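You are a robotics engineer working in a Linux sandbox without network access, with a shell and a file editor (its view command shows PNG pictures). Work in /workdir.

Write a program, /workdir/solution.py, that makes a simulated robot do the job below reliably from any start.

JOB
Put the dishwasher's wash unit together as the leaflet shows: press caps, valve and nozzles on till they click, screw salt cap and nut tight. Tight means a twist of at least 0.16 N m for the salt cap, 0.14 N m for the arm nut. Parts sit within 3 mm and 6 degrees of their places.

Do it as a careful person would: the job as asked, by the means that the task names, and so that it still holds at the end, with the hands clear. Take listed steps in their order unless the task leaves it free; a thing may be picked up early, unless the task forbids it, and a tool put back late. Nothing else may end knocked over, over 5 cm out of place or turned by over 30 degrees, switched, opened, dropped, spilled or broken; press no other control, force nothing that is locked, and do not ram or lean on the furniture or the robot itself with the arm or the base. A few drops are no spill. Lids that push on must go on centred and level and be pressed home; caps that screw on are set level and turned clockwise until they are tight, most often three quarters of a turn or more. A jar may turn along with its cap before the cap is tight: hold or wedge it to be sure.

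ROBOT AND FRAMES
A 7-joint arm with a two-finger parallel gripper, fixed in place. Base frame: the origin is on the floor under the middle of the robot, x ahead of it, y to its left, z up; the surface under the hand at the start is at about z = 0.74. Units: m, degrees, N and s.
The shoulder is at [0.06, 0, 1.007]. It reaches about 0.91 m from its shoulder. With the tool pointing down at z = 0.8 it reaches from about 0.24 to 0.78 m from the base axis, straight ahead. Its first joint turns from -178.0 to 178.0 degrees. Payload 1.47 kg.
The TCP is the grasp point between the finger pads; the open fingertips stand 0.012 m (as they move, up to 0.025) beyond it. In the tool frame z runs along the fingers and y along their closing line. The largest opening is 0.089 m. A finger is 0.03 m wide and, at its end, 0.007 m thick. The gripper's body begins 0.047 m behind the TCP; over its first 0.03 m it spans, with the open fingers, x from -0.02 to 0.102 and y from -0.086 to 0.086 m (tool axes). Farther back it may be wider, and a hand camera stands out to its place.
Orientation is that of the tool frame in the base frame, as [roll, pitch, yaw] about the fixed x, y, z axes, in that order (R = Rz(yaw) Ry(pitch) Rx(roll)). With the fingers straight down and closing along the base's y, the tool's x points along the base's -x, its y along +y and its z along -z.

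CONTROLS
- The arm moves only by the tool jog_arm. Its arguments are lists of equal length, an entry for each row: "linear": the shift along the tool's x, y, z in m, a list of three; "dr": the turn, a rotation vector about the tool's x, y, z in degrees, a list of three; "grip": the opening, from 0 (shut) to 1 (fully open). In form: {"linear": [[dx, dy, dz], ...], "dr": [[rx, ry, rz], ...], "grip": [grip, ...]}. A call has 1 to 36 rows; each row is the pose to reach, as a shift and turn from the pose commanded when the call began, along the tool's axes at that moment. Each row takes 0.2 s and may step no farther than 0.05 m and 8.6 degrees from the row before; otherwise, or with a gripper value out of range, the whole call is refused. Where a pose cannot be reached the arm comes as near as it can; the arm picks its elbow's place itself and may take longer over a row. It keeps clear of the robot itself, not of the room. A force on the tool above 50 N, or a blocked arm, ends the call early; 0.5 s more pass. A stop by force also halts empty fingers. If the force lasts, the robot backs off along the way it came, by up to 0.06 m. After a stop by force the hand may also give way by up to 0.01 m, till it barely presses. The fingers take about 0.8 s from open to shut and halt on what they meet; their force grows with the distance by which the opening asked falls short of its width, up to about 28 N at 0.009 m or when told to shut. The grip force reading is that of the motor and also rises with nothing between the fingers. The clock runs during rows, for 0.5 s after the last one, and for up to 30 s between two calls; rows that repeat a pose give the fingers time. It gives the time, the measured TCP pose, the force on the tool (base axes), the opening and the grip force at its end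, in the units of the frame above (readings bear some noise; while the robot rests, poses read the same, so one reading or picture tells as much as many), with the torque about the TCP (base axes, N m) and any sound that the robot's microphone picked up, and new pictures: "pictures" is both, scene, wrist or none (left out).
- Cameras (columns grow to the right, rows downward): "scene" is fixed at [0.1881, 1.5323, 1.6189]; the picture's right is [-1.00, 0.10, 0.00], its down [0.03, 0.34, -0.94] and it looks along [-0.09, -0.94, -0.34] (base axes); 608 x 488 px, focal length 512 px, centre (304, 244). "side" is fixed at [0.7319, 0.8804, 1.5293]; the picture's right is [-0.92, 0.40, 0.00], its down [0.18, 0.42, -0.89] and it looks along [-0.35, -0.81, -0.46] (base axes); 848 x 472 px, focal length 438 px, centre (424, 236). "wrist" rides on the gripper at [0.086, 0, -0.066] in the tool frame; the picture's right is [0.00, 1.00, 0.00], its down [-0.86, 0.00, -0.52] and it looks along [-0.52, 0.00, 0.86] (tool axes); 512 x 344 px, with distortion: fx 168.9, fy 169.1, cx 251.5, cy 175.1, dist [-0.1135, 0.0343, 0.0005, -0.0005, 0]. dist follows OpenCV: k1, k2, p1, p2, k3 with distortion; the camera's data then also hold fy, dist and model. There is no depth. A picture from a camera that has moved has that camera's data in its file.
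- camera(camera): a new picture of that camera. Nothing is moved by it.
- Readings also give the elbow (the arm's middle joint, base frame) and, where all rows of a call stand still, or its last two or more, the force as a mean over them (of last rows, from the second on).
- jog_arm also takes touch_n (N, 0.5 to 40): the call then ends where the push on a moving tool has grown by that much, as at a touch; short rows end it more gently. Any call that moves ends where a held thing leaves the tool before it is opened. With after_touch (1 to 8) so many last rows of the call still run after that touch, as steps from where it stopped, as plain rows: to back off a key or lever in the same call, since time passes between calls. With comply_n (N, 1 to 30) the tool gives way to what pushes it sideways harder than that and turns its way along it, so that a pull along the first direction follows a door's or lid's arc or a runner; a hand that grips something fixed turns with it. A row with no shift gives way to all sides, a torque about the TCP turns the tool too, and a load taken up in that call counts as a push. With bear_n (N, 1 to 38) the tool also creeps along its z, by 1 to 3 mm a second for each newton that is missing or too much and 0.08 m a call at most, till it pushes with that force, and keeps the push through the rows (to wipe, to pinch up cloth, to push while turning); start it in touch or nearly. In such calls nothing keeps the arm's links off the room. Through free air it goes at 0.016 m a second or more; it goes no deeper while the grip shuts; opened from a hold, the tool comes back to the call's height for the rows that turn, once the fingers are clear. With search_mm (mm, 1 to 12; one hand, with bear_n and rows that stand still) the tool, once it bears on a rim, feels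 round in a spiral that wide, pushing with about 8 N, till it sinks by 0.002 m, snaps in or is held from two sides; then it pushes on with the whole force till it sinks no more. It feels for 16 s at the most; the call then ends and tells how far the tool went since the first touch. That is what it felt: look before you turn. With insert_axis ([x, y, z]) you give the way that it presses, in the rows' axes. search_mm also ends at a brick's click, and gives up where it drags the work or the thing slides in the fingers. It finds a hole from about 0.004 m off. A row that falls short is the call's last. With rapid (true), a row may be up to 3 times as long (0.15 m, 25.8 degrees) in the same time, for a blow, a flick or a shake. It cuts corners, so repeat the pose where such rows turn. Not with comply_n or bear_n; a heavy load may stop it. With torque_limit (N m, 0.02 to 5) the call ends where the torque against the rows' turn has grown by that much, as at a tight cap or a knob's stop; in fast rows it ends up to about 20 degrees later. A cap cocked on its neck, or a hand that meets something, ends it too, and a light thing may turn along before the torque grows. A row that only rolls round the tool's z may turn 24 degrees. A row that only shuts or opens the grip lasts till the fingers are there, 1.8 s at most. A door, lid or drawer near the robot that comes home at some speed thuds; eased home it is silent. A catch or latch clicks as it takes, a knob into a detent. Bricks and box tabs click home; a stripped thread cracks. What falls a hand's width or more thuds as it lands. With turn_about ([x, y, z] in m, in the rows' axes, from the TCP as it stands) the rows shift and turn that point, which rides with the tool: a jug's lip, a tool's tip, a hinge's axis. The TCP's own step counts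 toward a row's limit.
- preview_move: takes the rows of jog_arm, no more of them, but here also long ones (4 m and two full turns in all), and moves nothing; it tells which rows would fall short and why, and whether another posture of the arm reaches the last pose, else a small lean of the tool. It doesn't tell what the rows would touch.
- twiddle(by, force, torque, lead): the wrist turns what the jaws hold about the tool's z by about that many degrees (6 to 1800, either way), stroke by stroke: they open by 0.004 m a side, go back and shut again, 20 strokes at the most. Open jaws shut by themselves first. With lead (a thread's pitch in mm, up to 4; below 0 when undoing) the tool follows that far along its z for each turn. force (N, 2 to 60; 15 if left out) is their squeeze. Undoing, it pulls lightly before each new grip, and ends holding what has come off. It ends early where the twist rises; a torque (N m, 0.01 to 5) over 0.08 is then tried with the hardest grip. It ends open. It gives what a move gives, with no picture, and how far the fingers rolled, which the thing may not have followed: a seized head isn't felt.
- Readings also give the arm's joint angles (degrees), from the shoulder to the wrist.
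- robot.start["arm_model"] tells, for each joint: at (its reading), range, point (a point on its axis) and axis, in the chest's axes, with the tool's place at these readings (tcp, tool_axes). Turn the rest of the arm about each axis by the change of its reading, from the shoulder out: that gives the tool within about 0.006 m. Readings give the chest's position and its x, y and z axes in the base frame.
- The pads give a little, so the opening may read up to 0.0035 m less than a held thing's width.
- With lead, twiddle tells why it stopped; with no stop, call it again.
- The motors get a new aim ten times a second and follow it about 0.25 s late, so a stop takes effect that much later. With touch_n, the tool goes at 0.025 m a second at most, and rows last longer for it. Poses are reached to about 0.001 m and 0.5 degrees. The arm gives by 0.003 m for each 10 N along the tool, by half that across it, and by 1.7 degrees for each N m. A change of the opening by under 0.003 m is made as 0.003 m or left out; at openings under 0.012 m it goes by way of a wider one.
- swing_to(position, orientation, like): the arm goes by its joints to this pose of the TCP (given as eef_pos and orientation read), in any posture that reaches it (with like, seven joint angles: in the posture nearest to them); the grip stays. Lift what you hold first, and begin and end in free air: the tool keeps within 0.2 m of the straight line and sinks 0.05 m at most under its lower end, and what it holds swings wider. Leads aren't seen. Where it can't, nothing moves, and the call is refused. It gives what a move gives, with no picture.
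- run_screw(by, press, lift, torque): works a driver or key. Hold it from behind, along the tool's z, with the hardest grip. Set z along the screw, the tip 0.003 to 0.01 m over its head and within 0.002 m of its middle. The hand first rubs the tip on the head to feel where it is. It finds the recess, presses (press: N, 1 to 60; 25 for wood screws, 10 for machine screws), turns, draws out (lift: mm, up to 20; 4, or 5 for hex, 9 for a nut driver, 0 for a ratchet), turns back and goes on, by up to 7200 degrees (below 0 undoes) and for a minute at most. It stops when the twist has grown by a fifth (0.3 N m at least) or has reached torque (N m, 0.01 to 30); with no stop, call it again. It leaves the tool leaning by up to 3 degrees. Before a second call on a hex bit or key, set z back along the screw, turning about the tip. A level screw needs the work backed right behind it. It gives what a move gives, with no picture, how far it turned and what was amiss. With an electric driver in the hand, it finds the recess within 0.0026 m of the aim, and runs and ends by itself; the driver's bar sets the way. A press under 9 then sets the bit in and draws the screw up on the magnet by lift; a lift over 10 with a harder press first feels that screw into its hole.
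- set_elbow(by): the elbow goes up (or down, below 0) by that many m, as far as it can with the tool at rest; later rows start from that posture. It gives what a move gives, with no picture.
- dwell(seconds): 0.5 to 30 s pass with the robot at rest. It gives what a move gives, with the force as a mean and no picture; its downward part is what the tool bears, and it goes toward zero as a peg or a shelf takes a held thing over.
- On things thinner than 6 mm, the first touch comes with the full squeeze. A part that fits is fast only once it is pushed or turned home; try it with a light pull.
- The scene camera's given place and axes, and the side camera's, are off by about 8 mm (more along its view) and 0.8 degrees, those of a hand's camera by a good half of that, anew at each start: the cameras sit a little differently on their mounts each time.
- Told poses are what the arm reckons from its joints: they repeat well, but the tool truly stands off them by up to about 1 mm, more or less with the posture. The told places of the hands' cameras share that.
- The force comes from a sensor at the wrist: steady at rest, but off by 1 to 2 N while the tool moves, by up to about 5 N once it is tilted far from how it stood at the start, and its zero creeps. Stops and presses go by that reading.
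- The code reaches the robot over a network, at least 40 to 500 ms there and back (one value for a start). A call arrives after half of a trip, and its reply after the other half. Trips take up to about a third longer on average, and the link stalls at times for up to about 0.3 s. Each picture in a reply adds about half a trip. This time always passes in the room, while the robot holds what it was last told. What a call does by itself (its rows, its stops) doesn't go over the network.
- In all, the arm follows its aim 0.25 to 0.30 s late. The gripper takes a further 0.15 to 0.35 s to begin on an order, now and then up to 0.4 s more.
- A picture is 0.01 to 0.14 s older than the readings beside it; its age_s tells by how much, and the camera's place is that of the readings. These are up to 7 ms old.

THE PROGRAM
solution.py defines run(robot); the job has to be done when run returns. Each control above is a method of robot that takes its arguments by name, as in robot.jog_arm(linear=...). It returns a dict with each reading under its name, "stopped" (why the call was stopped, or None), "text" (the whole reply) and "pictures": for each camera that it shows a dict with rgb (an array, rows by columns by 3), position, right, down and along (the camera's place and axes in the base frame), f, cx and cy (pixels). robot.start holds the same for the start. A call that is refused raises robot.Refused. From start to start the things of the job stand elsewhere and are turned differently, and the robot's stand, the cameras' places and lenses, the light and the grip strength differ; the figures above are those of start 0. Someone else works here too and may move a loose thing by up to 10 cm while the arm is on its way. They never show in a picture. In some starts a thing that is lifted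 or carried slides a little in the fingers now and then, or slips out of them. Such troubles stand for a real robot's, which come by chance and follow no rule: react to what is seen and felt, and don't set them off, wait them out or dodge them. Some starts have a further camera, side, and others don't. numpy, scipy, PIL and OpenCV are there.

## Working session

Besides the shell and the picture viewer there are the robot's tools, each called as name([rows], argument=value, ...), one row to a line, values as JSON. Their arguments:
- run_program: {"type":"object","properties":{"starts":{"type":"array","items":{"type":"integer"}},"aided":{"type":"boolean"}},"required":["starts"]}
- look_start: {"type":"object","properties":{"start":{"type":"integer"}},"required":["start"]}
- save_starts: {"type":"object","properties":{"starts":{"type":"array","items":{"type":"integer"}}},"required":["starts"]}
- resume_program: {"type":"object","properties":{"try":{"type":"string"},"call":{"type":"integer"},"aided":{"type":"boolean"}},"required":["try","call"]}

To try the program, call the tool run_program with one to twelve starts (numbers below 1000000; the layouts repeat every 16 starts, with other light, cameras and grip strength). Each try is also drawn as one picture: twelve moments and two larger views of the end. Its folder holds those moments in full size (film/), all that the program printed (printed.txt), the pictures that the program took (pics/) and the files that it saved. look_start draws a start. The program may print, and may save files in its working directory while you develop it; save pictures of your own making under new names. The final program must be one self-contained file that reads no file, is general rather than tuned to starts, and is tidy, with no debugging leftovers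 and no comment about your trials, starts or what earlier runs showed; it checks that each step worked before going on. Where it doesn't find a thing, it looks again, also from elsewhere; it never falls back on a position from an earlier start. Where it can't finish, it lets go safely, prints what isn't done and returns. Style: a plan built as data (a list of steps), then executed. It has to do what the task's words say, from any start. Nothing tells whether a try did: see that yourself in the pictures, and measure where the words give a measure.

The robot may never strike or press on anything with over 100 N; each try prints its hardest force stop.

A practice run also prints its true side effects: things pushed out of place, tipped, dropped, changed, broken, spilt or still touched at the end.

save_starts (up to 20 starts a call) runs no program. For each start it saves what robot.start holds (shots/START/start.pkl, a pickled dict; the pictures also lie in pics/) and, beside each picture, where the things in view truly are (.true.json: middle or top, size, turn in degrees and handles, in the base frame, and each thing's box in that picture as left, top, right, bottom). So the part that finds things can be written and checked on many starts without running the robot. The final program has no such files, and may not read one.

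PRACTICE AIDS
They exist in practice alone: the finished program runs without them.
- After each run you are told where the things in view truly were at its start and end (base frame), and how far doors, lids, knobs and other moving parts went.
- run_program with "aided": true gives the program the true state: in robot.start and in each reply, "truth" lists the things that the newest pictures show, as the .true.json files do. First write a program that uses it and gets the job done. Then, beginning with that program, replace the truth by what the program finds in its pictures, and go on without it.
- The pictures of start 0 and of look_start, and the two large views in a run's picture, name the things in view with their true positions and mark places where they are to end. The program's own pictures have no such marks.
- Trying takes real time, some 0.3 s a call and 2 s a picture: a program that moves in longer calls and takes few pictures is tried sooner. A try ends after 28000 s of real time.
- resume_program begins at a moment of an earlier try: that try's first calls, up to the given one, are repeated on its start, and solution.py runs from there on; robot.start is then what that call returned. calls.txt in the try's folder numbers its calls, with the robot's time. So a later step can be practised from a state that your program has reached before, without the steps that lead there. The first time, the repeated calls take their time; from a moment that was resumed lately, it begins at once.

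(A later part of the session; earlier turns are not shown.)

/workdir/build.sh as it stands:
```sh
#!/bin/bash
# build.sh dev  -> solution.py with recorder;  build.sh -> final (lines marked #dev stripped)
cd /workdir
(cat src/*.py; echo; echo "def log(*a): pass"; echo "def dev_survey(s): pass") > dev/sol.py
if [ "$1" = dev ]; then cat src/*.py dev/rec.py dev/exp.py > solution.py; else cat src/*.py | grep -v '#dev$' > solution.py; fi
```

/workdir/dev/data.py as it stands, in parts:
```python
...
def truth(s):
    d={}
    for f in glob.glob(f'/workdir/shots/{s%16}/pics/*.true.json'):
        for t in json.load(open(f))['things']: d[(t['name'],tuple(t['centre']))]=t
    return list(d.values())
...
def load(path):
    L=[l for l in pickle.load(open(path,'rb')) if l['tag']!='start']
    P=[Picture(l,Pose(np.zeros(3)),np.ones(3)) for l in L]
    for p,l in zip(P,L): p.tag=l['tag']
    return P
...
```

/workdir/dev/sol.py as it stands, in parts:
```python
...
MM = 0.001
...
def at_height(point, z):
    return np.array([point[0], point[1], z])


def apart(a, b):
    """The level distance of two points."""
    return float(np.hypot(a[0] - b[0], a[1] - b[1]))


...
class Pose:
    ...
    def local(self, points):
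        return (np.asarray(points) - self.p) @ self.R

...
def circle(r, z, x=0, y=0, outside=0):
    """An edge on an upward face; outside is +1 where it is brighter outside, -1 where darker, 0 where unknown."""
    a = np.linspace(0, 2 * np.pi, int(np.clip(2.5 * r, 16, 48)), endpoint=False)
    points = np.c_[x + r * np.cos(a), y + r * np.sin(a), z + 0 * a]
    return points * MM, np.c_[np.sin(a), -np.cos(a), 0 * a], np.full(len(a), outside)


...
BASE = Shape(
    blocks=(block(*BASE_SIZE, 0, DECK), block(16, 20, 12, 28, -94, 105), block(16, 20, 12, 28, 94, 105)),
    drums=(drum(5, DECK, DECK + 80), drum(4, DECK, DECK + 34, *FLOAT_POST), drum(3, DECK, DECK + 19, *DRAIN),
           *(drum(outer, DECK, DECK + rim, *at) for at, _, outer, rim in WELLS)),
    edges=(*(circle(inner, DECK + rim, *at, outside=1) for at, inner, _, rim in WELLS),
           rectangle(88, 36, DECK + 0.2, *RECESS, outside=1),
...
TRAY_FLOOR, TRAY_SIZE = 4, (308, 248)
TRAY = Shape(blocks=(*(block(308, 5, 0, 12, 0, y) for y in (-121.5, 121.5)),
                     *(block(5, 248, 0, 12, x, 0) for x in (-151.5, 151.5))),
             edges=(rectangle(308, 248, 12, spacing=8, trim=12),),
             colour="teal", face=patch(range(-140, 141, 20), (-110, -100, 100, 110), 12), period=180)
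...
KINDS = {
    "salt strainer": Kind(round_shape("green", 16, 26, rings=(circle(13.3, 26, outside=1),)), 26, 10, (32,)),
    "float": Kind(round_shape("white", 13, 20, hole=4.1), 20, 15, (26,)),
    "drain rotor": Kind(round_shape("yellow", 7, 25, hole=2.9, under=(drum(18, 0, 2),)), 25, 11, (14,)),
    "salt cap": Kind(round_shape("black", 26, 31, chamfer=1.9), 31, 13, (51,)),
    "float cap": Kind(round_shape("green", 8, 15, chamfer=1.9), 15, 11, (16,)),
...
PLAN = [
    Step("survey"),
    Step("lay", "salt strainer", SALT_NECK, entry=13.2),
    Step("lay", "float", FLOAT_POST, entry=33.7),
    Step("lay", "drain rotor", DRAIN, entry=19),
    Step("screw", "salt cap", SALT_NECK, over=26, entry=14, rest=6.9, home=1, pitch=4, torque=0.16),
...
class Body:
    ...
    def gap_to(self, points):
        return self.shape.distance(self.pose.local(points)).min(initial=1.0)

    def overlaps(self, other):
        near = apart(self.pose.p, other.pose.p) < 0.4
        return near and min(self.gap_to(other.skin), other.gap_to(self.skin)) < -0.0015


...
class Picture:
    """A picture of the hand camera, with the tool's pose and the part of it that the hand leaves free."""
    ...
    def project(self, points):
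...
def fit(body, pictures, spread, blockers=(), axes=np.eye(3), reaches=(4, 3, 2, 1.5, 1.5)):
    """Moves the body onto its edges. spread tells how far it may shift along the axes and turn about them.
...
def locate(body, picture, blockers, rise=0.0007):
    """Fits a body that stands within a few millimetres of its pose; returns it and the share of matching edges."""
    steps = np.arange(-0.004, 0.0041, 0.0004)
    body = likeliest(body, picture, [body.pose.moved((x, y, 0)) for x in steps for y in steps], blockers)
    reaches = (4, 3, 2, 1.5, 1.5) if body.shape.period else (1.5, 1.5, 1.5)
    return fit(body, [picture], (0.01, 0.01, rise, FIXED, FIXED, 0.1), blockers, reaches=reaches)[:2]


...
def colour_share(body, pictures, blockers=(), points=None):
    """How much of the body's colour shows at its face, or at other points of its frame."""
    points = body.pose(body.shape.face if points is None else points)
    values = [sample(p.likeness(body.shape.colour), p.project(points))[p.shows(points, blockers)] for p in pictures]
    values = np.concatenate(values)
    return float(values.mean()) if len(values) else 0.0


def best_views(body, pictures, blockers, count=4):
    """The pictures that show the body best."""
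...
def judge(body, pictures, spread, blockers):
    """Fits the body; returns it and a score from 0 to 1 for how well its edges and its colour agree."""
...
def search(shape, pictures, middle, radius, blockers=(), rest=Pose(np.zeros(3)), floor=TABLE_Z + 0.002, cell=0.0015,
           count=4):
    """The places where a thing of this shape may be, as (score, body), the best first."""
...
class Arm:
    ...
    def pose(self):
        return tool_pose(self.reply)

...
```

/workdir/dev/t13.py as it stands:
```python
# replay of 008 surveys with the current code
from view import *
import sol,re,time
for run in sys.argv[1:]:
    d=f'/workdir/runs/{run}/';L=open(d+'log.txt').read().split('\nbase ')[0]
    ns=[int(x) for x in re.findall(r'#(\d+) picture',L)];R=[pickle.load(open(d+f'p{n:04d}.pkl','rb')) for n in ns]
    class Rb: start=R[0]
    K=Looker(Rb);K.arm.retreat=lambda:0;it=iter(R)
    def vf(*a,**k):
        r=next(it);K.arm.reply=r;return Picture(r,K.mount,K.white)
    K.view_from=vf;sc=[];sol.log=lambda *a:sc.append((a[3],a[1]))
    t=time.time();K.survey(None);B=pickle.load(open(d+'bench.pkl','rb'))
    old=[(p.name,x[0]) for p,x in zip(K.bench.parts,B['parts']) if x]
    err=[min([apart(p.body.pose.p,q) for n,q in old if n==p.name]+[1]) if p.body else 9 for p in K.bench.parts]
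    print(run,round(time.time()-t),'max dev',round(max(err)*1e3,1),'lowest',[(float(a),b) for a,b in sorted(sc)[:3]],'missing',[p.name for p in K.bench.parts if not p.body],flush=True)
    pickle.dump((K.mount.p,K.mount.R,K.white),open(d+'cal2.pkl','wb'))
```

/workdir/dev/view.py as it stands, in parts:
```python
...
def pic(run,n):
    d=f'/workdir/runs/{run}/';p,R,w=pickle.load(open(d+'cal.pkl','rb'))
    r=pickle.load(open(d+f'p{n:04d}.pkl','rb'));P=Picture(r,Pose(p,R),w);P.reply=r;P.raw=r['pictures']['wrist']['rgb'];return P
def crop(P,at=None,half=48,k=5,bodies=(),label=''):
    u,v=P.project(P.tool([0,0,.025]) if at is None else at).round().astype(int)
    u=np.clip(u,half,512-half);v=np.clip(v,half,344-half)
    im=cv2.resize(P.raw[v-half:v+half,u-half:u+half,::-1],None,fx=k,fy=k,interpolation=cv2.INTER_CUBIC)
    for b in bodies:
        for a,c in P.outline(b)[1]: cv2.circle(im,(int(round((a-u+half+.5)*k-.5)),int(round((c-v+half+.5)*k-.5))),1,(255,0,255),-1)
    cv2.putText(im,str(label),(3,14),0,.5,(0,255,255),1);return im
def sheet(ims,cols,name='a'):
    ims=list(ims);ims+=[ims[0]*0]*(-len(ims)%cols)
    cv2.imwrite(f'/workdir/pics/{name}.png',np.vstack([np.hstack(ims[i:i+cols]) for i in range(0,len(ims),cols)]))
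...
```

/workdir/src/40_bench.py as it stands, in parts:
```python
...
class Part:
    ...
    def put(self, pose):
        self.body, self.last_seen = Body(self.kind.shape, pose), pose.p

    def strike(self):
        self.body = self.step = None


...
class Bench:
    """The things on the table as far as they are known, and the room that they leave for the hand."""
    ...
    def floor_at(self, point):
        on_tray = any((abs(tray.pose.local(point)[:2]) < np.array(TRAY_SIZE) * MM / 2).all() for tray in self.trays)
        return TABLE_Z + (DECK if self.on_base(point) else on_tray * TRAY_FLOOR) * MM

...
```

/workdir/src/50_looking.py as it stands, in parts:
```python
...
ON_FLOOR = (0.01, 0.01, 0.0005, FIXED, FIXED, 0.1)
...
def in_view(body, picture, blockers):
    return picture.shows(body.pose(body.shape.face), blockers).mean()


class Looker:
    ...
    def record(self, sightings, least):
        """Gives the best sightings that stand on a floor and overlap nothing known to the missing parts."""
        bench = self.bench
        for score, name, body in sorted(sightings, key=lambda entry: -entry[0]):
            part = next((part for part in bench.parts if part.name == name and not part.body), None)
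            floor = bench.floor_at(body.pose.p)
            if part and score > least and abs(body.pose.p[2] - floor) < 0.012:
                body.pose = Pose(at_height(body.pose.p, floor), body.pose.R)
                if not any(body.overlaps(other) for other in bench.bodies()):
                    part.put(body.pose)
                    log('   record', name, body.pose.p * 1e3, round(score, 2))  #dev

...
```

```bash
cd /workdir && grep -H "^base" runs/008_start1[56]/log.txt | cut -c1-400; python3 - <<'E'
import pickle
for s in (15,16):
    B=pickle.load(open(f'/workdir/runs/008_start{s}/bench.pkl','rb'));print(len(B['trays']),[t[0].round(3) for t in B['trays']],B['base'][0].round(3))
E
cd dev && cat > t14.py <<'E'
from view import *
import sol,re,time
run='008_start16';d=f'/workdir/runs/{run}/';L=open(d+'log.txt').read().split('\nbase ')[0]
ns=[int(x) for x in re.findall(r'#(\d+) picture',L)];print(ns)
B=pickle.load(open(d+'bench.pkl','rb'));base=Body(BASE,Pose(*B['base']))
P=[pic(run,n) for n in ns]
k=len(ns)-4*len(B['trays'])
for sc,t in search(TRAY,P[k-9:k],base.pose.p,.7,[base],floor=.74,cell=.004,count=6): print(round(sc,2),t.pose.p,t.pose.yaw)
sheet([p.raw[:,:,::-1] for p in P[k-9:k]],3)
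E
python3 t14.py
```

```text
runs/008_start15/log.txt:base [398.04 349.41 738.18] -158.8309376714938 leaflet [523.55 563.92 742.06] missing ['blue nozzle']
runs/008_start16/log.txt:base [ 508.78 -147.95  738.45] 91.97427537694729 leaflet [713.01 -12.24 741.49] missing []
2 [array([0.155, 0.56 , 0.737]), array([0.607, 0.092, 0.737])] [0.398 0.349 0.738]
2 [array([ 0.445, -0.465,  0.738]), array([0.439, 0.163, 0.737])] [ 0.509 -0.148  0.738]
[3, 5, 7, 9, 11, 13, 15, 17, 19, 21, 23, 25, 27, 29, 31, 33, 35, 37, 39]
0.93 [ 0.45 -0.47  0.74] 0.003970912384357244
0.91 [0.44 0.16 0.74] 7.453812408534519
0.65 [0.41 0.16 0.74] 7.148868440048767
0.57 [0.36 0.15 0.74] 6.933486656509704
0.47 [0.48 0.14 0.74] 100.3965609525069
0.45 [0.52 0.17 0.74] 7.264808732738564
```

```bash
cd /workdir/dev && cat > t15.py <<'E'
from view import *
import sol,re,time
run='008_start15';d=f'/workdir/runs/{run}/';L=open(d+'log.txt').read().split('\nbase ')[0]
ns=[int(x) for x in re.findall(r'#(\d+) picture',L)]
B=pickle.load(open(d+'bench.pkl','rb'));names=[s.part for s in PLAN if s.at]
bodies=[Body(KINDS[n].shape,Pose(*x)) for n,x in zip(names,B['parts']) if x]
P=[pic(run,n) for n in ns[-8:]]
ims=[]
for p in P:
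    im=p.raw[:290,:,::-1].copy()
    for b in bodies:
        u,v=p.project(b.pose.p+[0,0,.01]);cv2.circle(im,(int(u),int(v)),2,(255,0,255),-1)
    ims.append(im)
sheet(ims,3)
E
python3 t15.py; sed -i 's/r=next(it);K.arm.reply=r/r=next(it) if len(K.bench.trays)==0 else min(R[-8:],key=lambda r:np.linalg.norm(np.array(r["pictures"]["wrist"]["position"])-a[0]));K.arm.reply=r/' t13.py; python3 t13.py 008_start16
```

```text
008_start16 75 max dev 0.9 lowest [(0.76, 'orange nozzle'), (0.78, 'arm nut'), (0.78, 'sump sieve')] missing []
```

View /workdir/pics/a.png

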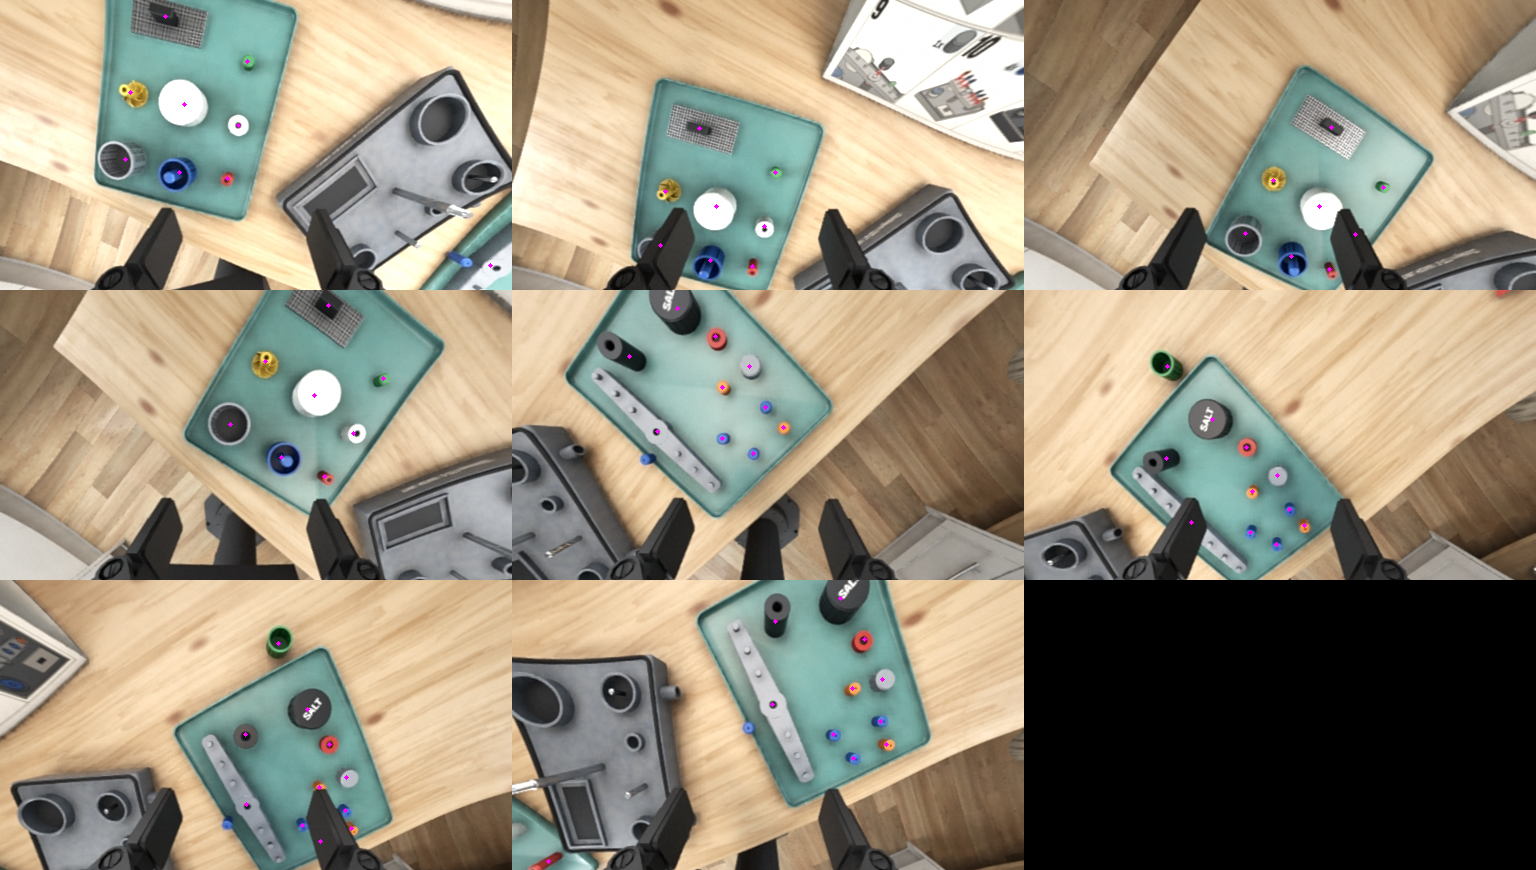

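```bash
cd /workdir/dev && cat > t15.py <<'E'
from view import *
import sol,re,time
run='008_start15';d=f'/workdir/runs/{run}/';L=open(d+'log.txt').read().split('\nbase ')[0]
ns=[int(x) for x in re.findall(r'#(\d+) picture',L)]
B=pickle.load(open(d+'bench.pkl','rb'));tray=Body(TRAY,Pose(*B['trays'][1]))
P=[pic(run,n) for n in ns[-4:]]+[pic(run,ns[-8])]
for fl in (.738,.744,.75):
    for sc,b in search(KINDS['blue nozzle'].shape,P,tray.pose.p,.26,floor=fl,count=5):
        if abs(tray.pose.local(b.pose.p)[1])>.11: print(fl,round(sc,2),tray.pose.local(b.pose.p)*1e3,b.pose.p*1e3,b.gap_to(tray.skin),tray.gap_to(b.skin));x=b
sheet([crop(p,x.pose.p+[0,0,.01],half=24,k=7) for p in P],5)
print([t for t in truth(15) if 'nozzle' in t['name']])
E
python3 t15.py; grep -n "blue nozzle" -A3 ../runs/008_start15/log.txt | cut -c1-150 | tail -22
```

```text
0.738 0.72 [-12.36 124.3    5.92] [510.98 170.97 742.65] -0.00608231914581635 -0.002099038152697725
0.744 0.72 [-12.42 124.13   6.3 ] [511.06 170.81 743.03] -0.005700558468852973 -0.002140411736488474
0.75 0.7 [-12.38 123.95   6.65] [511.21 170.71 743.37] -0.005354396412314311 -0.0023199324582984216
[{'name': 'nozzle', 'centre': [0.61, 0.051, 0.753], 'size': [0.016, 0.016, 0.018], 'yaw': -59.0, 'tilt': 0, 'foot_top_z': [0.744, 0.762], 'box': [199, 278, 204, 284]}]
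38:base [398.04 349.41 738.18] -158.8309376714938 leaflet [523.55 563.92 742.06] missing ['blue nozzle']
39-===== salt strainer (96, 52)
40-  #38 t124 jog_arm 12  p[730.7, 104.9, 809.7] F[0.4, 0.1, 0.2] Tz0.00 w88.7/0 j3,7 -3,-46
41-  #39 picture
```

View /workdir/pics/a.png

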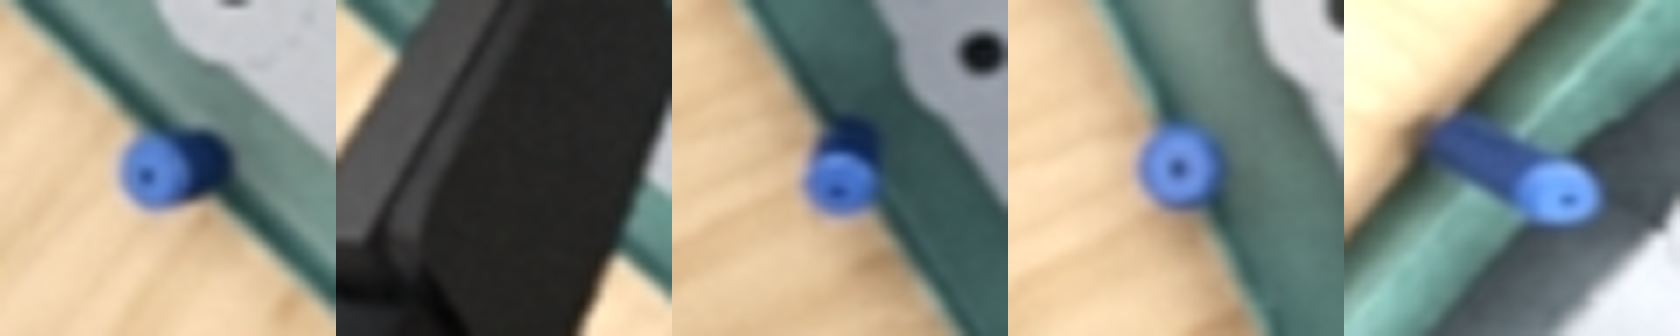

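```bash
cd /workdir/dev && cat > t15.py <<'E'
from view import *
import sol,re,time
run='008_start15';d=f'/workdir/runs/{run}/';L=open(d+'log.txt').read().split('\nbase ')[0]
ns=[int(x) for x in re.findall(r'#(\d+) picture',L)]
B=pickle.load(open(d+'bench.pkl','rb'));tray=Body(TRAY,Pose(*B['trays'][1]))
P=[pic(run,n) for n in ns]
b=Body(KINDS['blue nozzle'].shape,Pose(np.array([.511,.1708,.743])))
V=best_views(b,P,[Body(BASE,Pose(*B['base']))],8)
b2,m,c=fit(b,V,(.01,.01,.01,.3,.3,.1));print(b2.pose.p*1e3,b2.pose.lean,m,c)
for x in B['parts'][-6:]:
    if x:
        o,m,c=fit(Body(b.shape,Pose(*x)),P[-4:],(.01,.01,.01,.3,.3,.1));print(o.pose.p*1e3,o.pose.lean,m)
V=[P[-4],P[-2],P[-8],P[7],P[8]]
sheet([crop(p,b.pose.p+[0,0,.01],half=24,k=7,bodies=[b2,tray]) for p in V],5)
import json
from PIL import Image
print(glob.glob('/workdir/shots/15/pics/*'))
E
python3 t15.py; grep -h -i "tray" -r /workdir/shots/15/pics/*.true.json | head -3 | cut -c1-300; grep -n "record\|nadir" ../runs/008_start15/log.txt | tail -3
```

```text
[510.72 170.48 743.81] 1.7536124621998421 0.8388278388278388 273
[519.37  10.53 742.59] 1.2848468049021657 0.9401709401709402
[540.71  53.11 743.32] 1.0820335361222255 0.9097222222222222
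[583.01  -6.34 742.66] 0.7669880415842245 0.8813559322033898
[555.58 -31.61 743.02] 3.806198219495684 0.9655172413793104
[609.24  51.   742.9 ] 1.6258917700772966 0.9596774193548387
['/workdir/shots/15/pics/000_wrist.true.json', '/workdir/shots/15/pics/000_scene.png', '/workdir/shots/15/pics/000_side.true.json', '/workdir/shots/15/pics/000_wrist.json', '/workdir/shots/15/pics/000_scene.json', '/workdir/shots/15/pics/000_scene.true.json', '/workdir/shots/15/pics/000_wrist.png', '/workdir/shots/15/pics/000_side.json', '/workdir/shots/15/pics/000_side.png']
659:   nadir [-0.21 -0.64  0.96] 0.98
731:   nadir [-0.85  0.5   0.88] 0.98
803:   nadir [0.92 0.27 0.89] 0.98
```

View /workdir/pics/a.png

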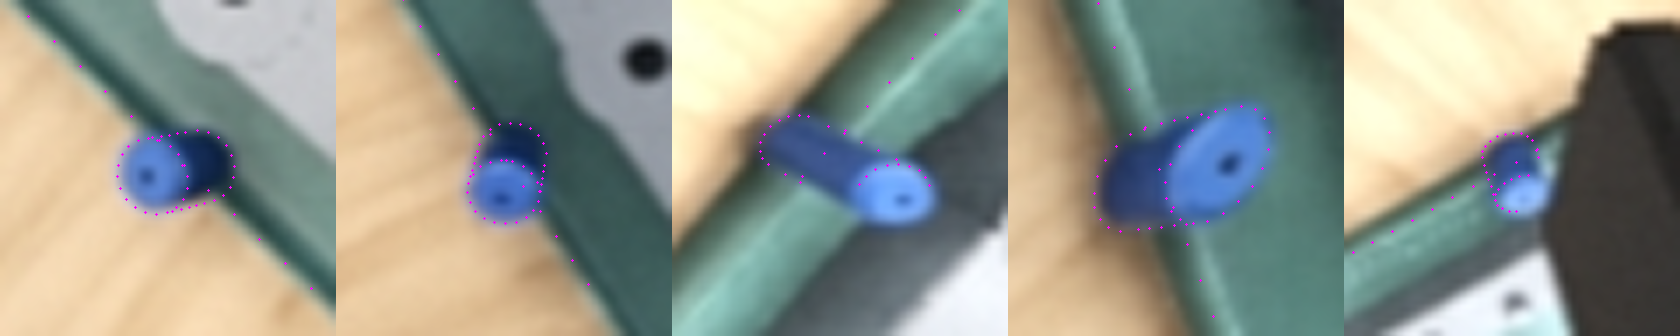

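```bash
cd /workdir && python3 - <<'E'
s=open('src/40_bench.py').read()
s=s.replace('''        on_tray = any((abs(tray.pose.local(point)[:2]) < np.array(TRAY_SIZE) * MM / 2).all() for tray in self.trays)
''','''        on_tray = any((abs(tray.pose.local(point)[:2]) / MM < np.array(TRAY_SIZE) / 2 + 4).all() for tray in self.trays)
''')
open('src/40_bench.py','w').write(s)
s=open('src/50_looking.py').read()
s=s.replace("if not any(body.overlaps(other) for other in bench.bodies()):","if not any(body.overlaps(other) for other in bench.bodies() if other not in bench.trays):")
open('src/50_looking.py','w').write(s)
E
./build.sh dev; cd dev; cat > t16.py <<'E'
from view import *
import re
from collections import defaultdict
own=defaultdict(list);low=[];N=0;absent=[]
for run in sys.argv[1:]:
    d=f'/workdir/runs/{run}/';L=open(d+'log.txt').read().split('\n')
    B=pickle.load(open(d+'bench.pkl','rb'));p,R,w=pickle.load(open(d+'cal2.pkl','rb'))
    b=Bench();b.base=Body(BASE,Pose(at_height(B['base'][0],.74),B['base'][1]));b.trays=[Body(TRAY,Pose(*t)) for t in B['trays']]
    for q,x in zip(b.parts,B['parts']):
        if x:q.put(Pose(*x))
    taken=[]
    for i,l in enumerate(L):
        if l.startswith('====='): cur=l[6:].split('(')[0].strip();first=True
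        if l.startswith('   nadir') and first:
            first=False;n=int(re.search(r'#(\d+)',L[i-1])[1]);P=Picture(pickle.load(open(d+f'p{n:04d}.pkl','rb')),Pose(p,R),w)
            c=[q for q in b.parts if q.name==cur and q.body]
            if not c: continue
            part=min(c,key=lambda q:apart(q.top,P.camera.p))
            if apart(part.top,P.camera.p)>.03: part.strike();continue
            body,m=locate(part.body,P,b.bodies(part));sc=m*colour_share(body,[P],b.bodies(part))**.5
            own[cur].append((sc,apart(body.pose.p,part.body.pose.p)*1e3,(body.pose.p[2]-part.body.pose.p[2])*1e3))
            for o in b.parts:
                if o is not part and o.body and apart(o.top,part.top)<.15 and in_view(o.body,P,b.bodies(o))>.9:
                    s=judge(o.body,[P],ON_FLOOR,b.bodies(o))[1];N+=1
                    if s<.3: low.append((run[9:],n,o.name,round(s,2),round(apart(o.top,part.top)*1e3)))
            for o in taken:
                if apart(o.pose.p,part.top)<.15 and in_view(o,P,b.bodies())>.9: absent.append(judge(o,[P],ON_FLOOR,b.bodies())[1])
            taken.append(part.body);part.strike()
for k,v in own.items(): v=np.array(v);print(k,np.sort(v[:,0])[:3],'xy',np.sort(v[:,1])[-2:],'z',v[:,2].mean().round(1),v[:,2].std().round(1))
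print(N,[tuple(map(str,x)) for x in low]);print(len(absent),np.sort(absent)[-15:])
E
python3 t16.py $(cd ../runs; ls -d 008_start{2,3,8,9,10,11,12,14,15,16})
```

```text
salt strainer [0.61 0.61 0.66] xy [0.7  0.84] z 1.9 0.3
float [0.98 1.   1.  ] xy [0.41 0.42] z 0.4 0.3
drain rotor [0.92 0.97 0.98] xy [0.64 1.07] z 0.5 0.4
salt cap [0.   0.71 0.81] xy [0.9  2.83] z 0.2 0.3
float cap [0.86 0.89 0.89] xy [0.96 0.98] z -0.2 0.1
drain cover [0.98 1.   1.  ] xy [0.53 0.65] z -0.7 0.2
fine filter [0.88 0.88 0.91] xy [0.59 0.65] z 0.7 0.1
check valve [0.85 0.87 0.87] xy [0.43 0.56] z 0.2 0.1
sump sieve [0.66 0.7  0.76] xy [1.89 1.9 ] z -1.9 1.4
coarse filter [1. 1. 1.] xy [0.64 0.73] z 1.7 0.2
feed tower [0.   0.49 0.58] xy [0.82 4.22] z 0.4 0.3
bearing ring [0.86 0.94 0.94] xy [0.54 0.67] z -0.6 0.3
spray arm [0.71 0.71 0.71] xy [1.05 1.34] z -0.3 0.3
arm nut [0.89 0.94 0.95] xy [0.95 1.14] z 0.4 0.2
blue nozzle [0.   0.84 0.95] xy [0.72 2.75] z -0.2 0.2
orange nozzle [0.4  0.74 0.96] xy [0.48 0.82] z -0.2 0.4
279 [('11', '39', 'feed tower', '0.0', '134'), ('11', '90', 'feed tower', '0.06', '100'), ('3', '63', 'check valve', '0.0', '75'), ('3', '177', 'check valve', '0.0', '117'), ('8', '39', 'blue nozzle', '0.0', '103'), ('8', '311', 'blue nozzle', '0.0', '56'), ('8', '339', 'blue nozzle', '0.0', '118'), ('9', '39', 'salt cap', '0.0', '79')]
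86 [0.03 0.03 0.03 0.04 0.04 0.04 0.05 0.06 0.07 0.07 0.08 0.09 0.13 0.31 0.41]
```

```bash
cd /workdir && ls && wc -l src/* dev/exp.py dev/rec.py solution.py && cat build.sh
```

```text
build.sh
dev
old
pics
runs
shots
show_true.py
solution.py
src
start0
   107 src/00_head.py
   246 src/10_shapes.py
   331 src/20_vision.py
   200 src/30_arm.py
   157 src/40_bench.py
   238 src/50_looking.py
   185 src/60_handling.py
   353 src/70_fitting.py
    33 dev/exp.py
    33 dev/rec.py
  1883 solution.py
  3766 total
#!/bin/bash
# build.sh dev  -> solution.py with recorder;  build.sh -> final (lines marked #dev stripped)
cd /workdir
(cat src/*.py; echo; echo "def log(*a): pass"; echo "def dev_survey(s): pass") > dev/sol.py
if [ "$1" = dev ]; then cat src/*.py dev/rec.py dev/exp.py > solution.py; else cat src/*.py | grep -v '#dev$' > solution.py; fi
```

```bash
cd /workdir && cat src/00_head* src/30_arm* src/40_bench*
```

```text
"""Puts the dishwasher's wash unit together as its leaflet shows.

All things are found in the hand camera's pictures by fitting their known outlines. The camera's mount is
calibrated on the unit's base first. Then PLAN is worked through: each part is looked at, taken, checked in the
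fingers, set on its seat by feel, pressed or screwed home, and checked in its place.

Lengths are metres and angles degrees, except in the tables of shapes and seats, which are in millimetres.
"""
import re
from dataclasses import dataclass, field, replace
from functools import cached_property

import cv2
import numpy as np
from scipy import ndimage
from scipy.spatial.transform import Rotation

MM = 0.001
UP = np.array([0.0, 0.0, 1.0])
TABLE_Z = 0.74
SHOULDER = np.array([0.06, 0.0, 1.007])
CAMERA = np.array([0.086, 0.0, -0.066])
FULL_OPENING = 0.0888


# ---------------------------------------------------------------------------------------------------- geometry

def unit(v):
    return v / (np.linalg.norm(v, axis=-1, keepdims=True) + 1e-12)


def turn(axis, degrees):
    return Rotation.from_rotvec(np.asarray(axis, float) * degrees, degrees=True).as_matrix()


def wrap(degrees, period=360.0):
    return (degrees + period / 2) % period - period / 2


def heading(v):
    return np.degrees(np.arctan2(v[1], v[0]))


def level(degrees):
    """The level unit vector with this heading."""
    return turn(UP, degrees)[:, 0]


def azimuth(point):
    return heading(point - SHOULDER)


def at_height(point, z):
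    return np.array([point[0], point[1], z])


def apart(a, b):
    """The level distance of two points."""
    return float(np.hypot(a[0] - b[0], a[1] - b[1]))


@dataclass(frozen=True, eq=False)
class Pose:
    p: np.ndarray
    R: np.ndarray = field(default_factory=lambda: np.eye(3))

    def __call__(self, points):
        return np.asarray(points) @ self.R.T + self.p

    def __matmul__(self, other):
        return Pose(self(other.p), self.R @ other.R)

    def local(self, points):
        return (np.asarray(points) - self.p) @ self.R

    def inverse(self):
        return Pose(-self.p @ self.R, self.R.T)

    def moved(self, shift):
        return Pose(self.p + shift, self.R)

    def nudged(self, twist):
        """Shifted by twist[:3] and turned about its own origin by twist[3:] (radians), in the outer frame."""
        return Pose(self.p + twist[:3], Rotation.from_rotvec(twist[3:]).as_matrix() @ self.R)

    def turned(self, axis, degrees, about):
        R = turn(axis, degrees)
        return Pose(about + R @ (self.p - about), R @ self.R)

    @property
    def yaw(self):
        return heading(self.R[:, 0])

    @property
    def lean(self):
        """The angle between its z axis and the vertical."""
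        return float(np.degrees(np.arccos(np.clip(self.R[2, 2], -1, 1))))


def standing(point, yaw=0.0):
    return Pose(np.asarray(point, float), turn(UP, yaw))


def fingertip(opening):
    """How far the fingertips stand beyond the TCP; the fingers swing on links."""
    return np.sqrt(0.0547 ** 2 - (0.035 - (FULL_OPENING - opening) / 2) ** 2) - 0.030



# ------------------------------------------------------------------------------------------------------- the arm

class Trouble(Exception):
    """A step did not go as it should; it may be tried again."""


def tool_axes(facing, tilt=0.0):
    """The fingers point down and lean by the tilt toward the camera's side, which has the heading facing."""
    return turn(UP, facing) @ np.diag([1.0, -1.0, -1.0]) @ turn([0, 1, 0], tilt)


def facing_of(pose):
    return heading(pose.R[:, 1]) + 90


def wrist_turn(pose):
    return wrap(facing_of(pose) - azimuth(pose.p))


def overreach(pose):
    """How much too far the wrist joint would be from the shoulder."""
    axis = pose.R[:, 2]
    wrist = pose.p - 0.247 * axis - SHOULDER
    along = wrist @ axis
    return np.hypot(along, np.linalg.norm(wrist - along * axis) - 0.076) - 0.640


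def within_reach(pose):
    return overreach(pose) <= 0 and apart(pose.p, SHOULDER) > 0.22 and abs(wrist_turn(pose)) <= 152


def drawn_in(pose):
    """The pose, moved toward the robot as far as the arm's reach demands."""
    for _ in range(8):
        pose = pose.moved(-max(overreach(pose), 0) * level(azimuth(pose.p)))
    return pose


def give(point):
    """How far the aim has to lead the tool for each newton of downward push; the arm yields upward and outward."""
    return -0.00053 * UP - 0.0002 * level(azimuth(point))


def arc(start, goal):
    """Poses on a way round the robot that never takes the wrist through its end stop."""
    def numbers(pose):
        lean = Rotation.from_matrix(tool_axes(facing_of(pose)).T @ pose.R).as_rotvec()
        return np.array([wrap(azimuth(pose.p) - azimuth(start.p)), apart(pose.p, SHOULDER), pose.p[2],
                         wrist_turn(pose), *lean])

    first, last = numbers(start), numbers(goal)
    swing, _, _, roll, *lean = last - first
    spin = np.hypot(swing + roll, np.degrees(np.linalg.norm(lean)))
    count = int(max(np.linalg.norm(goal.p - start.p) / 0.038, spin / 8.2, abs(roll) / 10)) + 1
    poses = []
    for swing, radius, z, roll, *lean in np.linspace(first, last, count + 1)[1:]:
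        bearing = azimuth(start.p) + swing
        poses.append(Pose(at_height(SHOULDER + radius * level(bearing), z),
                          tool_axes(bearing + roll) @ Rotation.from_rotvec(lean).as_matrix()))
    return poses


def twist_between(a, b):
    """The shift (m) and the turn (degrees) from pose a to pose b, in a's axes."""
    return a.local(b.p), Rotation.from_matrix(a.R.T @ b.R).as_rotvec(degrees=True)


def steps_between(a, b, stride, spin_stride):
    shift, spin = twist_between(a, b)
    return int(np.ceil(max(np.linalg.norm(shift) / stride, np.linalg.norm(spin) / spin_stride, 1e-6)))


def line(start, goal, stride=0.02, spin_stride=8.0):
    """Poses on the straight way from start to goal."""
    shift, spin = twist_between(start, goal)
    count = steps_between(start, goal, stride, spin_stride)
    return [start @ Pose(k * shift, turn(spin, k)) for k in np.arange(1, count + 1) / count]


def upward(pose, height, stride=0.015):
    """Poses on the way straight up, as far as the arm's reach allows."""
    return [drawn_in(pose) for pose in line(pose, pose.moved(height * UP), stride)]


def hand_shape(*openings):
    """The fingers at these openings, their links, the gripper's body with its camera, and the wrist; tool frame."""
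    fingers = []
    for opening in set(openings):
        tip, inner = fingertip(opening) / MM, opening / 2 / MM
        fingers += [block(width, thickness, z0, z1, 0, side * (inner + thickness / 2)) for side in (1, -1)
                    for width, thickness, z0, z1 in ((30, 8, tip - 16, tip), (30, 14, tip - 36, tip - 16),
                                                     (42, 34, -47, tip - 36))]
    return Shape(blocks=(*fingers, block(126, 176, -77, -45, 41), block(180, 180, -130, -77, 28),
                         block(140, 140, -330, -130)))


class Arm:
    """The robot's controls in terms of poses in the base frame."""

    def __init__(self, robot):
        self.robot = robot
        self.reply = robot.start
        self.grip = 1.0
        self.clicks = 0
        self.aim = self.pose
        self.settle()

    @property
    def pose(self):
        return tool_pose(self.reply)

    @property
    def opening(self):
        return self.reply["grip_width"]

    @property
    def force(self):
        return np.array(self.reply.get("mean force", self.reply["wrist_force"])) - self.unloaded[0]

    @property
    def twist(self):
        """The torque that resists a clockwise turn."""
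        return self.reply["wrist_torque"][2] - self.unloaded[1]

    def settle(self):
        """At rest in free air: brings the aim to the measured pose, but for the joints' play, and zeroes the loads."""
        shift, spin = twist_between(self.pose, self.aim)
        self.aim = self.pose @ Pose(np.clip(0.4 * shift, -0.0003, 0.0003), turn(np.clip(0.4 * spin, -0.1, 0.1), 1))
        self.unloaded = (np.array(self.reply.get("mean force", self.reply["wrist_force"]), float),
                         self.reply["wrist_torque"][2])

    def order(self, control, **arguments):
        try:
            self.reply = control(**arguments)
        except self.robot.Refused as refusal:
            raise Trouble(f"the robot refused a move ({refusal})")
        self.clicks += bool(re.search(r"heard:.*(snap|click)", self.reply["text"]))

    def follow(self, poses, opening=None, **options):
        """Goes through the poses, a row each; returns why it was stopped, or None."""
        if opening is not None:
            self.grip = float(np.clip(opening / FULL_OPENING, 0, 1))
        poses = [pose for a, b in zip([self.aim, *poses], poses) for pose in line(a, b, 0.048, 8.5)]
        for first in range(0, len(poses), 36):
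            rows = poses[first:first + 36]
            shifts, spins = zip(*(twist_between(self.aim, pose) for pose in rows))
            self.order(self.robot.jog_arm, linear=np.array(shifts).tolist(), dr=np.array(spins).tolist(),
                       grip=[self.grip] * len(rows), **options)
            stop = self.reply["stopped"]
            self.aim = self.aim_after(stop, [self.aim, *rows]) if stop else rows[-1]
            if stop and "left the tool" in stop:
                raise Trouble("the part slipped out of the fingers")
            if stop:
                return stop

    def aim_after(self, stop, rows):
        """A touch leaves the commanded pose on the line of its row; other stops leave it at the measured pose."""
        row = re.search(r"row (\d+).*on the row's line", stop)
        if not row:
            return self.pose
        a, b = rows[int(row[1]) - 1], rows[int(row[1])]
        way = unit(b.p - a.p)
        return Pose(a.p + way * ((self.pose.p - a.p) @ way), self.pose.R)

    def move(self, poses, opening=None):
        """Goes through the poses in free air and comes to rest."""
        stop = self.follow(poses + poses[-1:], opening)
        shift, spin = twist_between(self.aim, self.pose)
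        self.settle()
        if stop or np.linalg.norm(shift) > 0.007 or np.linalg.norm(spin) > 2.5:
            raise Trouble(f"the arm did not get there ({stop or 'it fell short'})")

    def touch(self, goal, stride, force=3):
        """Goes straight toward the goal; tells whether something was met on the way."""
        return bool(self.follow(line(self.aim, goal, stride), touch_n=force))

    def bear(self, push):
        """Bears down with about this force, and eases what pushes sideways."""
        goal = self.aim.moved((push - self.force[2]) * give(self.aim.p) + 0.00015 * self.force * (1, 1, 0))
        return self.follow(line(self.aim, goal, 0.002) + [goal] * 2)

    def set_opening(self, opening):
        self.follow([self.aim], opening)

    def retreat(self):
        """Rises high over the table and swings to the plain posture: elbow up, wrist in the middle of its range."""
        self.follow(upward(self.aim, 1.12 - self.aim.p[2], 0.035))
        bearing = float(np.clip(azimuth(self.pose.p), -150, 150))
        position = at_height(SHOULDER + 0.4 * level(bearing), 1.12)
        orientation = Rotation.from_matrix(tool_axes(bearing)).as_euler("xyz", degrees=True)
        self.order(self.robot.swing_to, position=position.tolist(), orientation=orientation.tolist(),
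                   like=[bearing, 0, 0, 100, 0, 80, 0])
        self.aim = self.pose
        self.settle()

    def shoot(self):
        """The latest readings with a new picture of the hand camera."""
        return {**self.reply, "pictures": self.robot.camera(camera="wrist")["pictures"]}


# ------------------------------------------------------------------------------------------- what is on the table

@dataclass(eq=False)
class Part:
    """A part: its body, or where it was last while it is missing; the step that fitted it; how far it is screwed on."""
    name: str
    body: Body = None
    last_seen: np.ndarray = None
    step: Step = None
    turned: float = 0

    @property
    def kind(self):
        return KINDS[self.name]

    @property
    def top(self):
        return self.body.pose.p + self.kind.top * MM * UP

    def put(self, pose):
        self.body, self.last_seen = Body(self.kind.shape, pose), pose.p

    def strike(self):
        self.body = self.step = None


@dataclass(frozen=True, eq=False)
class Grasp:
    """The tool's pose in the frame of the part, and the part's width between the fingers."""
    tool: Pose
    width: float


def grasp_of(kind, side, tilt, shift, hold):
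    """A grasp with the camera to this side of the part; the fingers' middle misses the part's axis by the shift."""
    width = kind.widths[side % 180 // 90] * MM
    axes = tool_axes(side, tilt)
    tips = level(side) * shift + UP * (kind.top - hold + 15 * np.sin(np.radians(tilt))) * MM
    return Grasp(Pose(tips - fingertip(width) * axes[:, 2], axes), width)


def over_deck(point, height):
    """The point at this height (mm) over the deck."""
    return at_height(point, TABLE_Z + (DECK + height) * MM)


class Bench:
    """The things on the table as far as they are known, and the room that they leave for the hand."""

    def __init__(self):
        self.base = self.leaflet = None
        self.trays = []
        self.parts = [Part(step.part) for step in PLAN if step.at]

    def part(self, name):
        return next(part for part in self.parts if part.name == name)

    def fitted(self):
        return [part for part in self.parts if part.step]

    def loose(self):
        return [part for part in self.parts if not part.step]

    def fixtures(self):
        return [body for body in (self.base, self.leaflet, *self.trays) if body] + [part.body for part in self.fitted()]

    def bodies(self, without=None):
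        bodies = self.fixtures() + [part.body for part in self.loose() if part.body]
        return [body for body in bodies if not without or body is not without.body]

    def on_base(self, point):
        return (abs(self.base.pose.local(point)[:2]) < np.array(BASE_SIZE) * MM / 2).all()

    def floor_at(self, point):
        on_tray = any((abs(tray.pose.local(point)[:2]) / MM < np.array(TRAY_SIZE) / 2 + 4).all() for tray in self.trays)
        return TABLE_Z + (DECK if self.on_base(point) else on_tray * TRAY_FLOOR) * MM

    def move_base(self, pose):
        """Records the base's new pose; the parts on it go along."""
        pose = standing(at_height(pose.p, TABLE_Z), pose.yaw)
        for part in self.parts:
            if part.body and self.on_base(part.body.pose.p):
                part.put(pose @ self.base.pose.inverse() @ part.body.pose)
        self.base.pose = pose

    def seat(self, step):
        """The pose in which the step's part is to end."""
        frame = self.part(step.on).body.pose if step.on else self.base.pose
        return standing(over_deck(frame(np.array([*step.at, 0]) * MM), step.home), frame.yaw)

    def free_spot(self, part):
        """A pose on a tray, well within reach and near the part, where there is room all round it."""
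        others = self.room(part).points
        spots = [standing(at_height(tray.pose(np.array([x, y, 0]) * MM), TABLE_Z + TRAY_FLOOR * MM), part.body.pose.yaw)
                 for tray in self.trays for x in range(-120, 121, 20) for y in range(-80, 81, 20)]
        options = [(10 * apart(spot.p, part.body.pose.p), spot) for spot in spots
                   if 0.36 < apart(spot.p, SHOULDER) < 0.68]
        spot = best_of(options, lambda spot: Body(part.kind.shape, spot).gap_to(others), enough=0.025, least=0.008)
        if spot is None:
            raise Trouble("there is no free spot on the trays")
        return spot

    def room(self, without=None):
        return Room(self.bodies(without))


class Room:
    """Tells how far the hand stays from some bodies."""

    def __init__(self, bodies):
        self.points = np.vstack([np.zeros((0, 3))] + [body.skin for body in bodies])

    def clearance(self, tool, hand, load=None):
        """The gap that the hand leaves at this pose; the load is a body in the tool's frame."""
        offsets = self.points - tool.p
        near = (offsets[:, 2] > -0.09) & (np.hypot(offsets[:, 0], offsets[:, 1]) < 0.2 + np.maximum(offsets[:, 2], 0))
        local = offsets[near] @ tool.R
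        gap = hand.distance(local).min(initial=0.05)
        return min(gap, load.gap_to(local)) if load else gap

    def shaft(self, tool, hand, rise):
        """The gap that the hand leaves on its way straight down to this pose."""
        return min(self.clearance(tool.moved(k * rise * UP), hand) for k in (0, 0.3, 0.6, 1))

    def route(self, start, goal, hand, load=None):
        """Rows from start to goal: up, round the robot as low as is safe, and down."""
        wanted = min(0.015, self.clearance(start, hand, load), self.clearance(goal, hand, load)) - 0.001
        lowest = max(start.p[2], goal.p[2], 0.86 if apart(start.p, goal.p) > 0.12 else 0)
        best = (-np.inf, None)
        for inward in (0, 0.06, 0.12):
            for height in lowest + np.array([0, 0.02, 0.04, 0.07, 0.11]):
                corners = [drawn_in(Pose(at_height(pose.p, height), pose.R)).moved(-inward * level(azimuth(pose.p)))
                           for pose in (start, goal)]
                rows = [pose for a, b in zip([start, *corners], [*corners, goal])
                        for pose in arc(a, b)]
                rows = [drawn_in(pose) for pose in rows[:-1]] + [goal]
                gap = min(self.clearance(pose, hand, load) for pose in rows)
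                if gap >= wanted:
                    return rows
                best = max(best, (gap, rows), key=lambda entry: entry[0])
        if best[0] < min(wanted, 0.002):
            raise Trouble("there is no free way for the hand")
        return best[1]


def best_of(options, gap_of, enough=0.005, least=0.0008):
    """Of (cost, option) pairs, the option that best weighs its cost (mm) against its gap; None if none has room."""
    best, best_worth = None, -np.inf
    for cost, option in sorted(options, key=lambda entry: entry[0]):
        if enough / MM - cost <= best_worth:
            break
        gap = gap_of(option)
        if gap >= least and min(gap, enough) / MM - cost > best_worth:
            best, best_worth = option, min(gap, enough) / MM - cost
    return best
```

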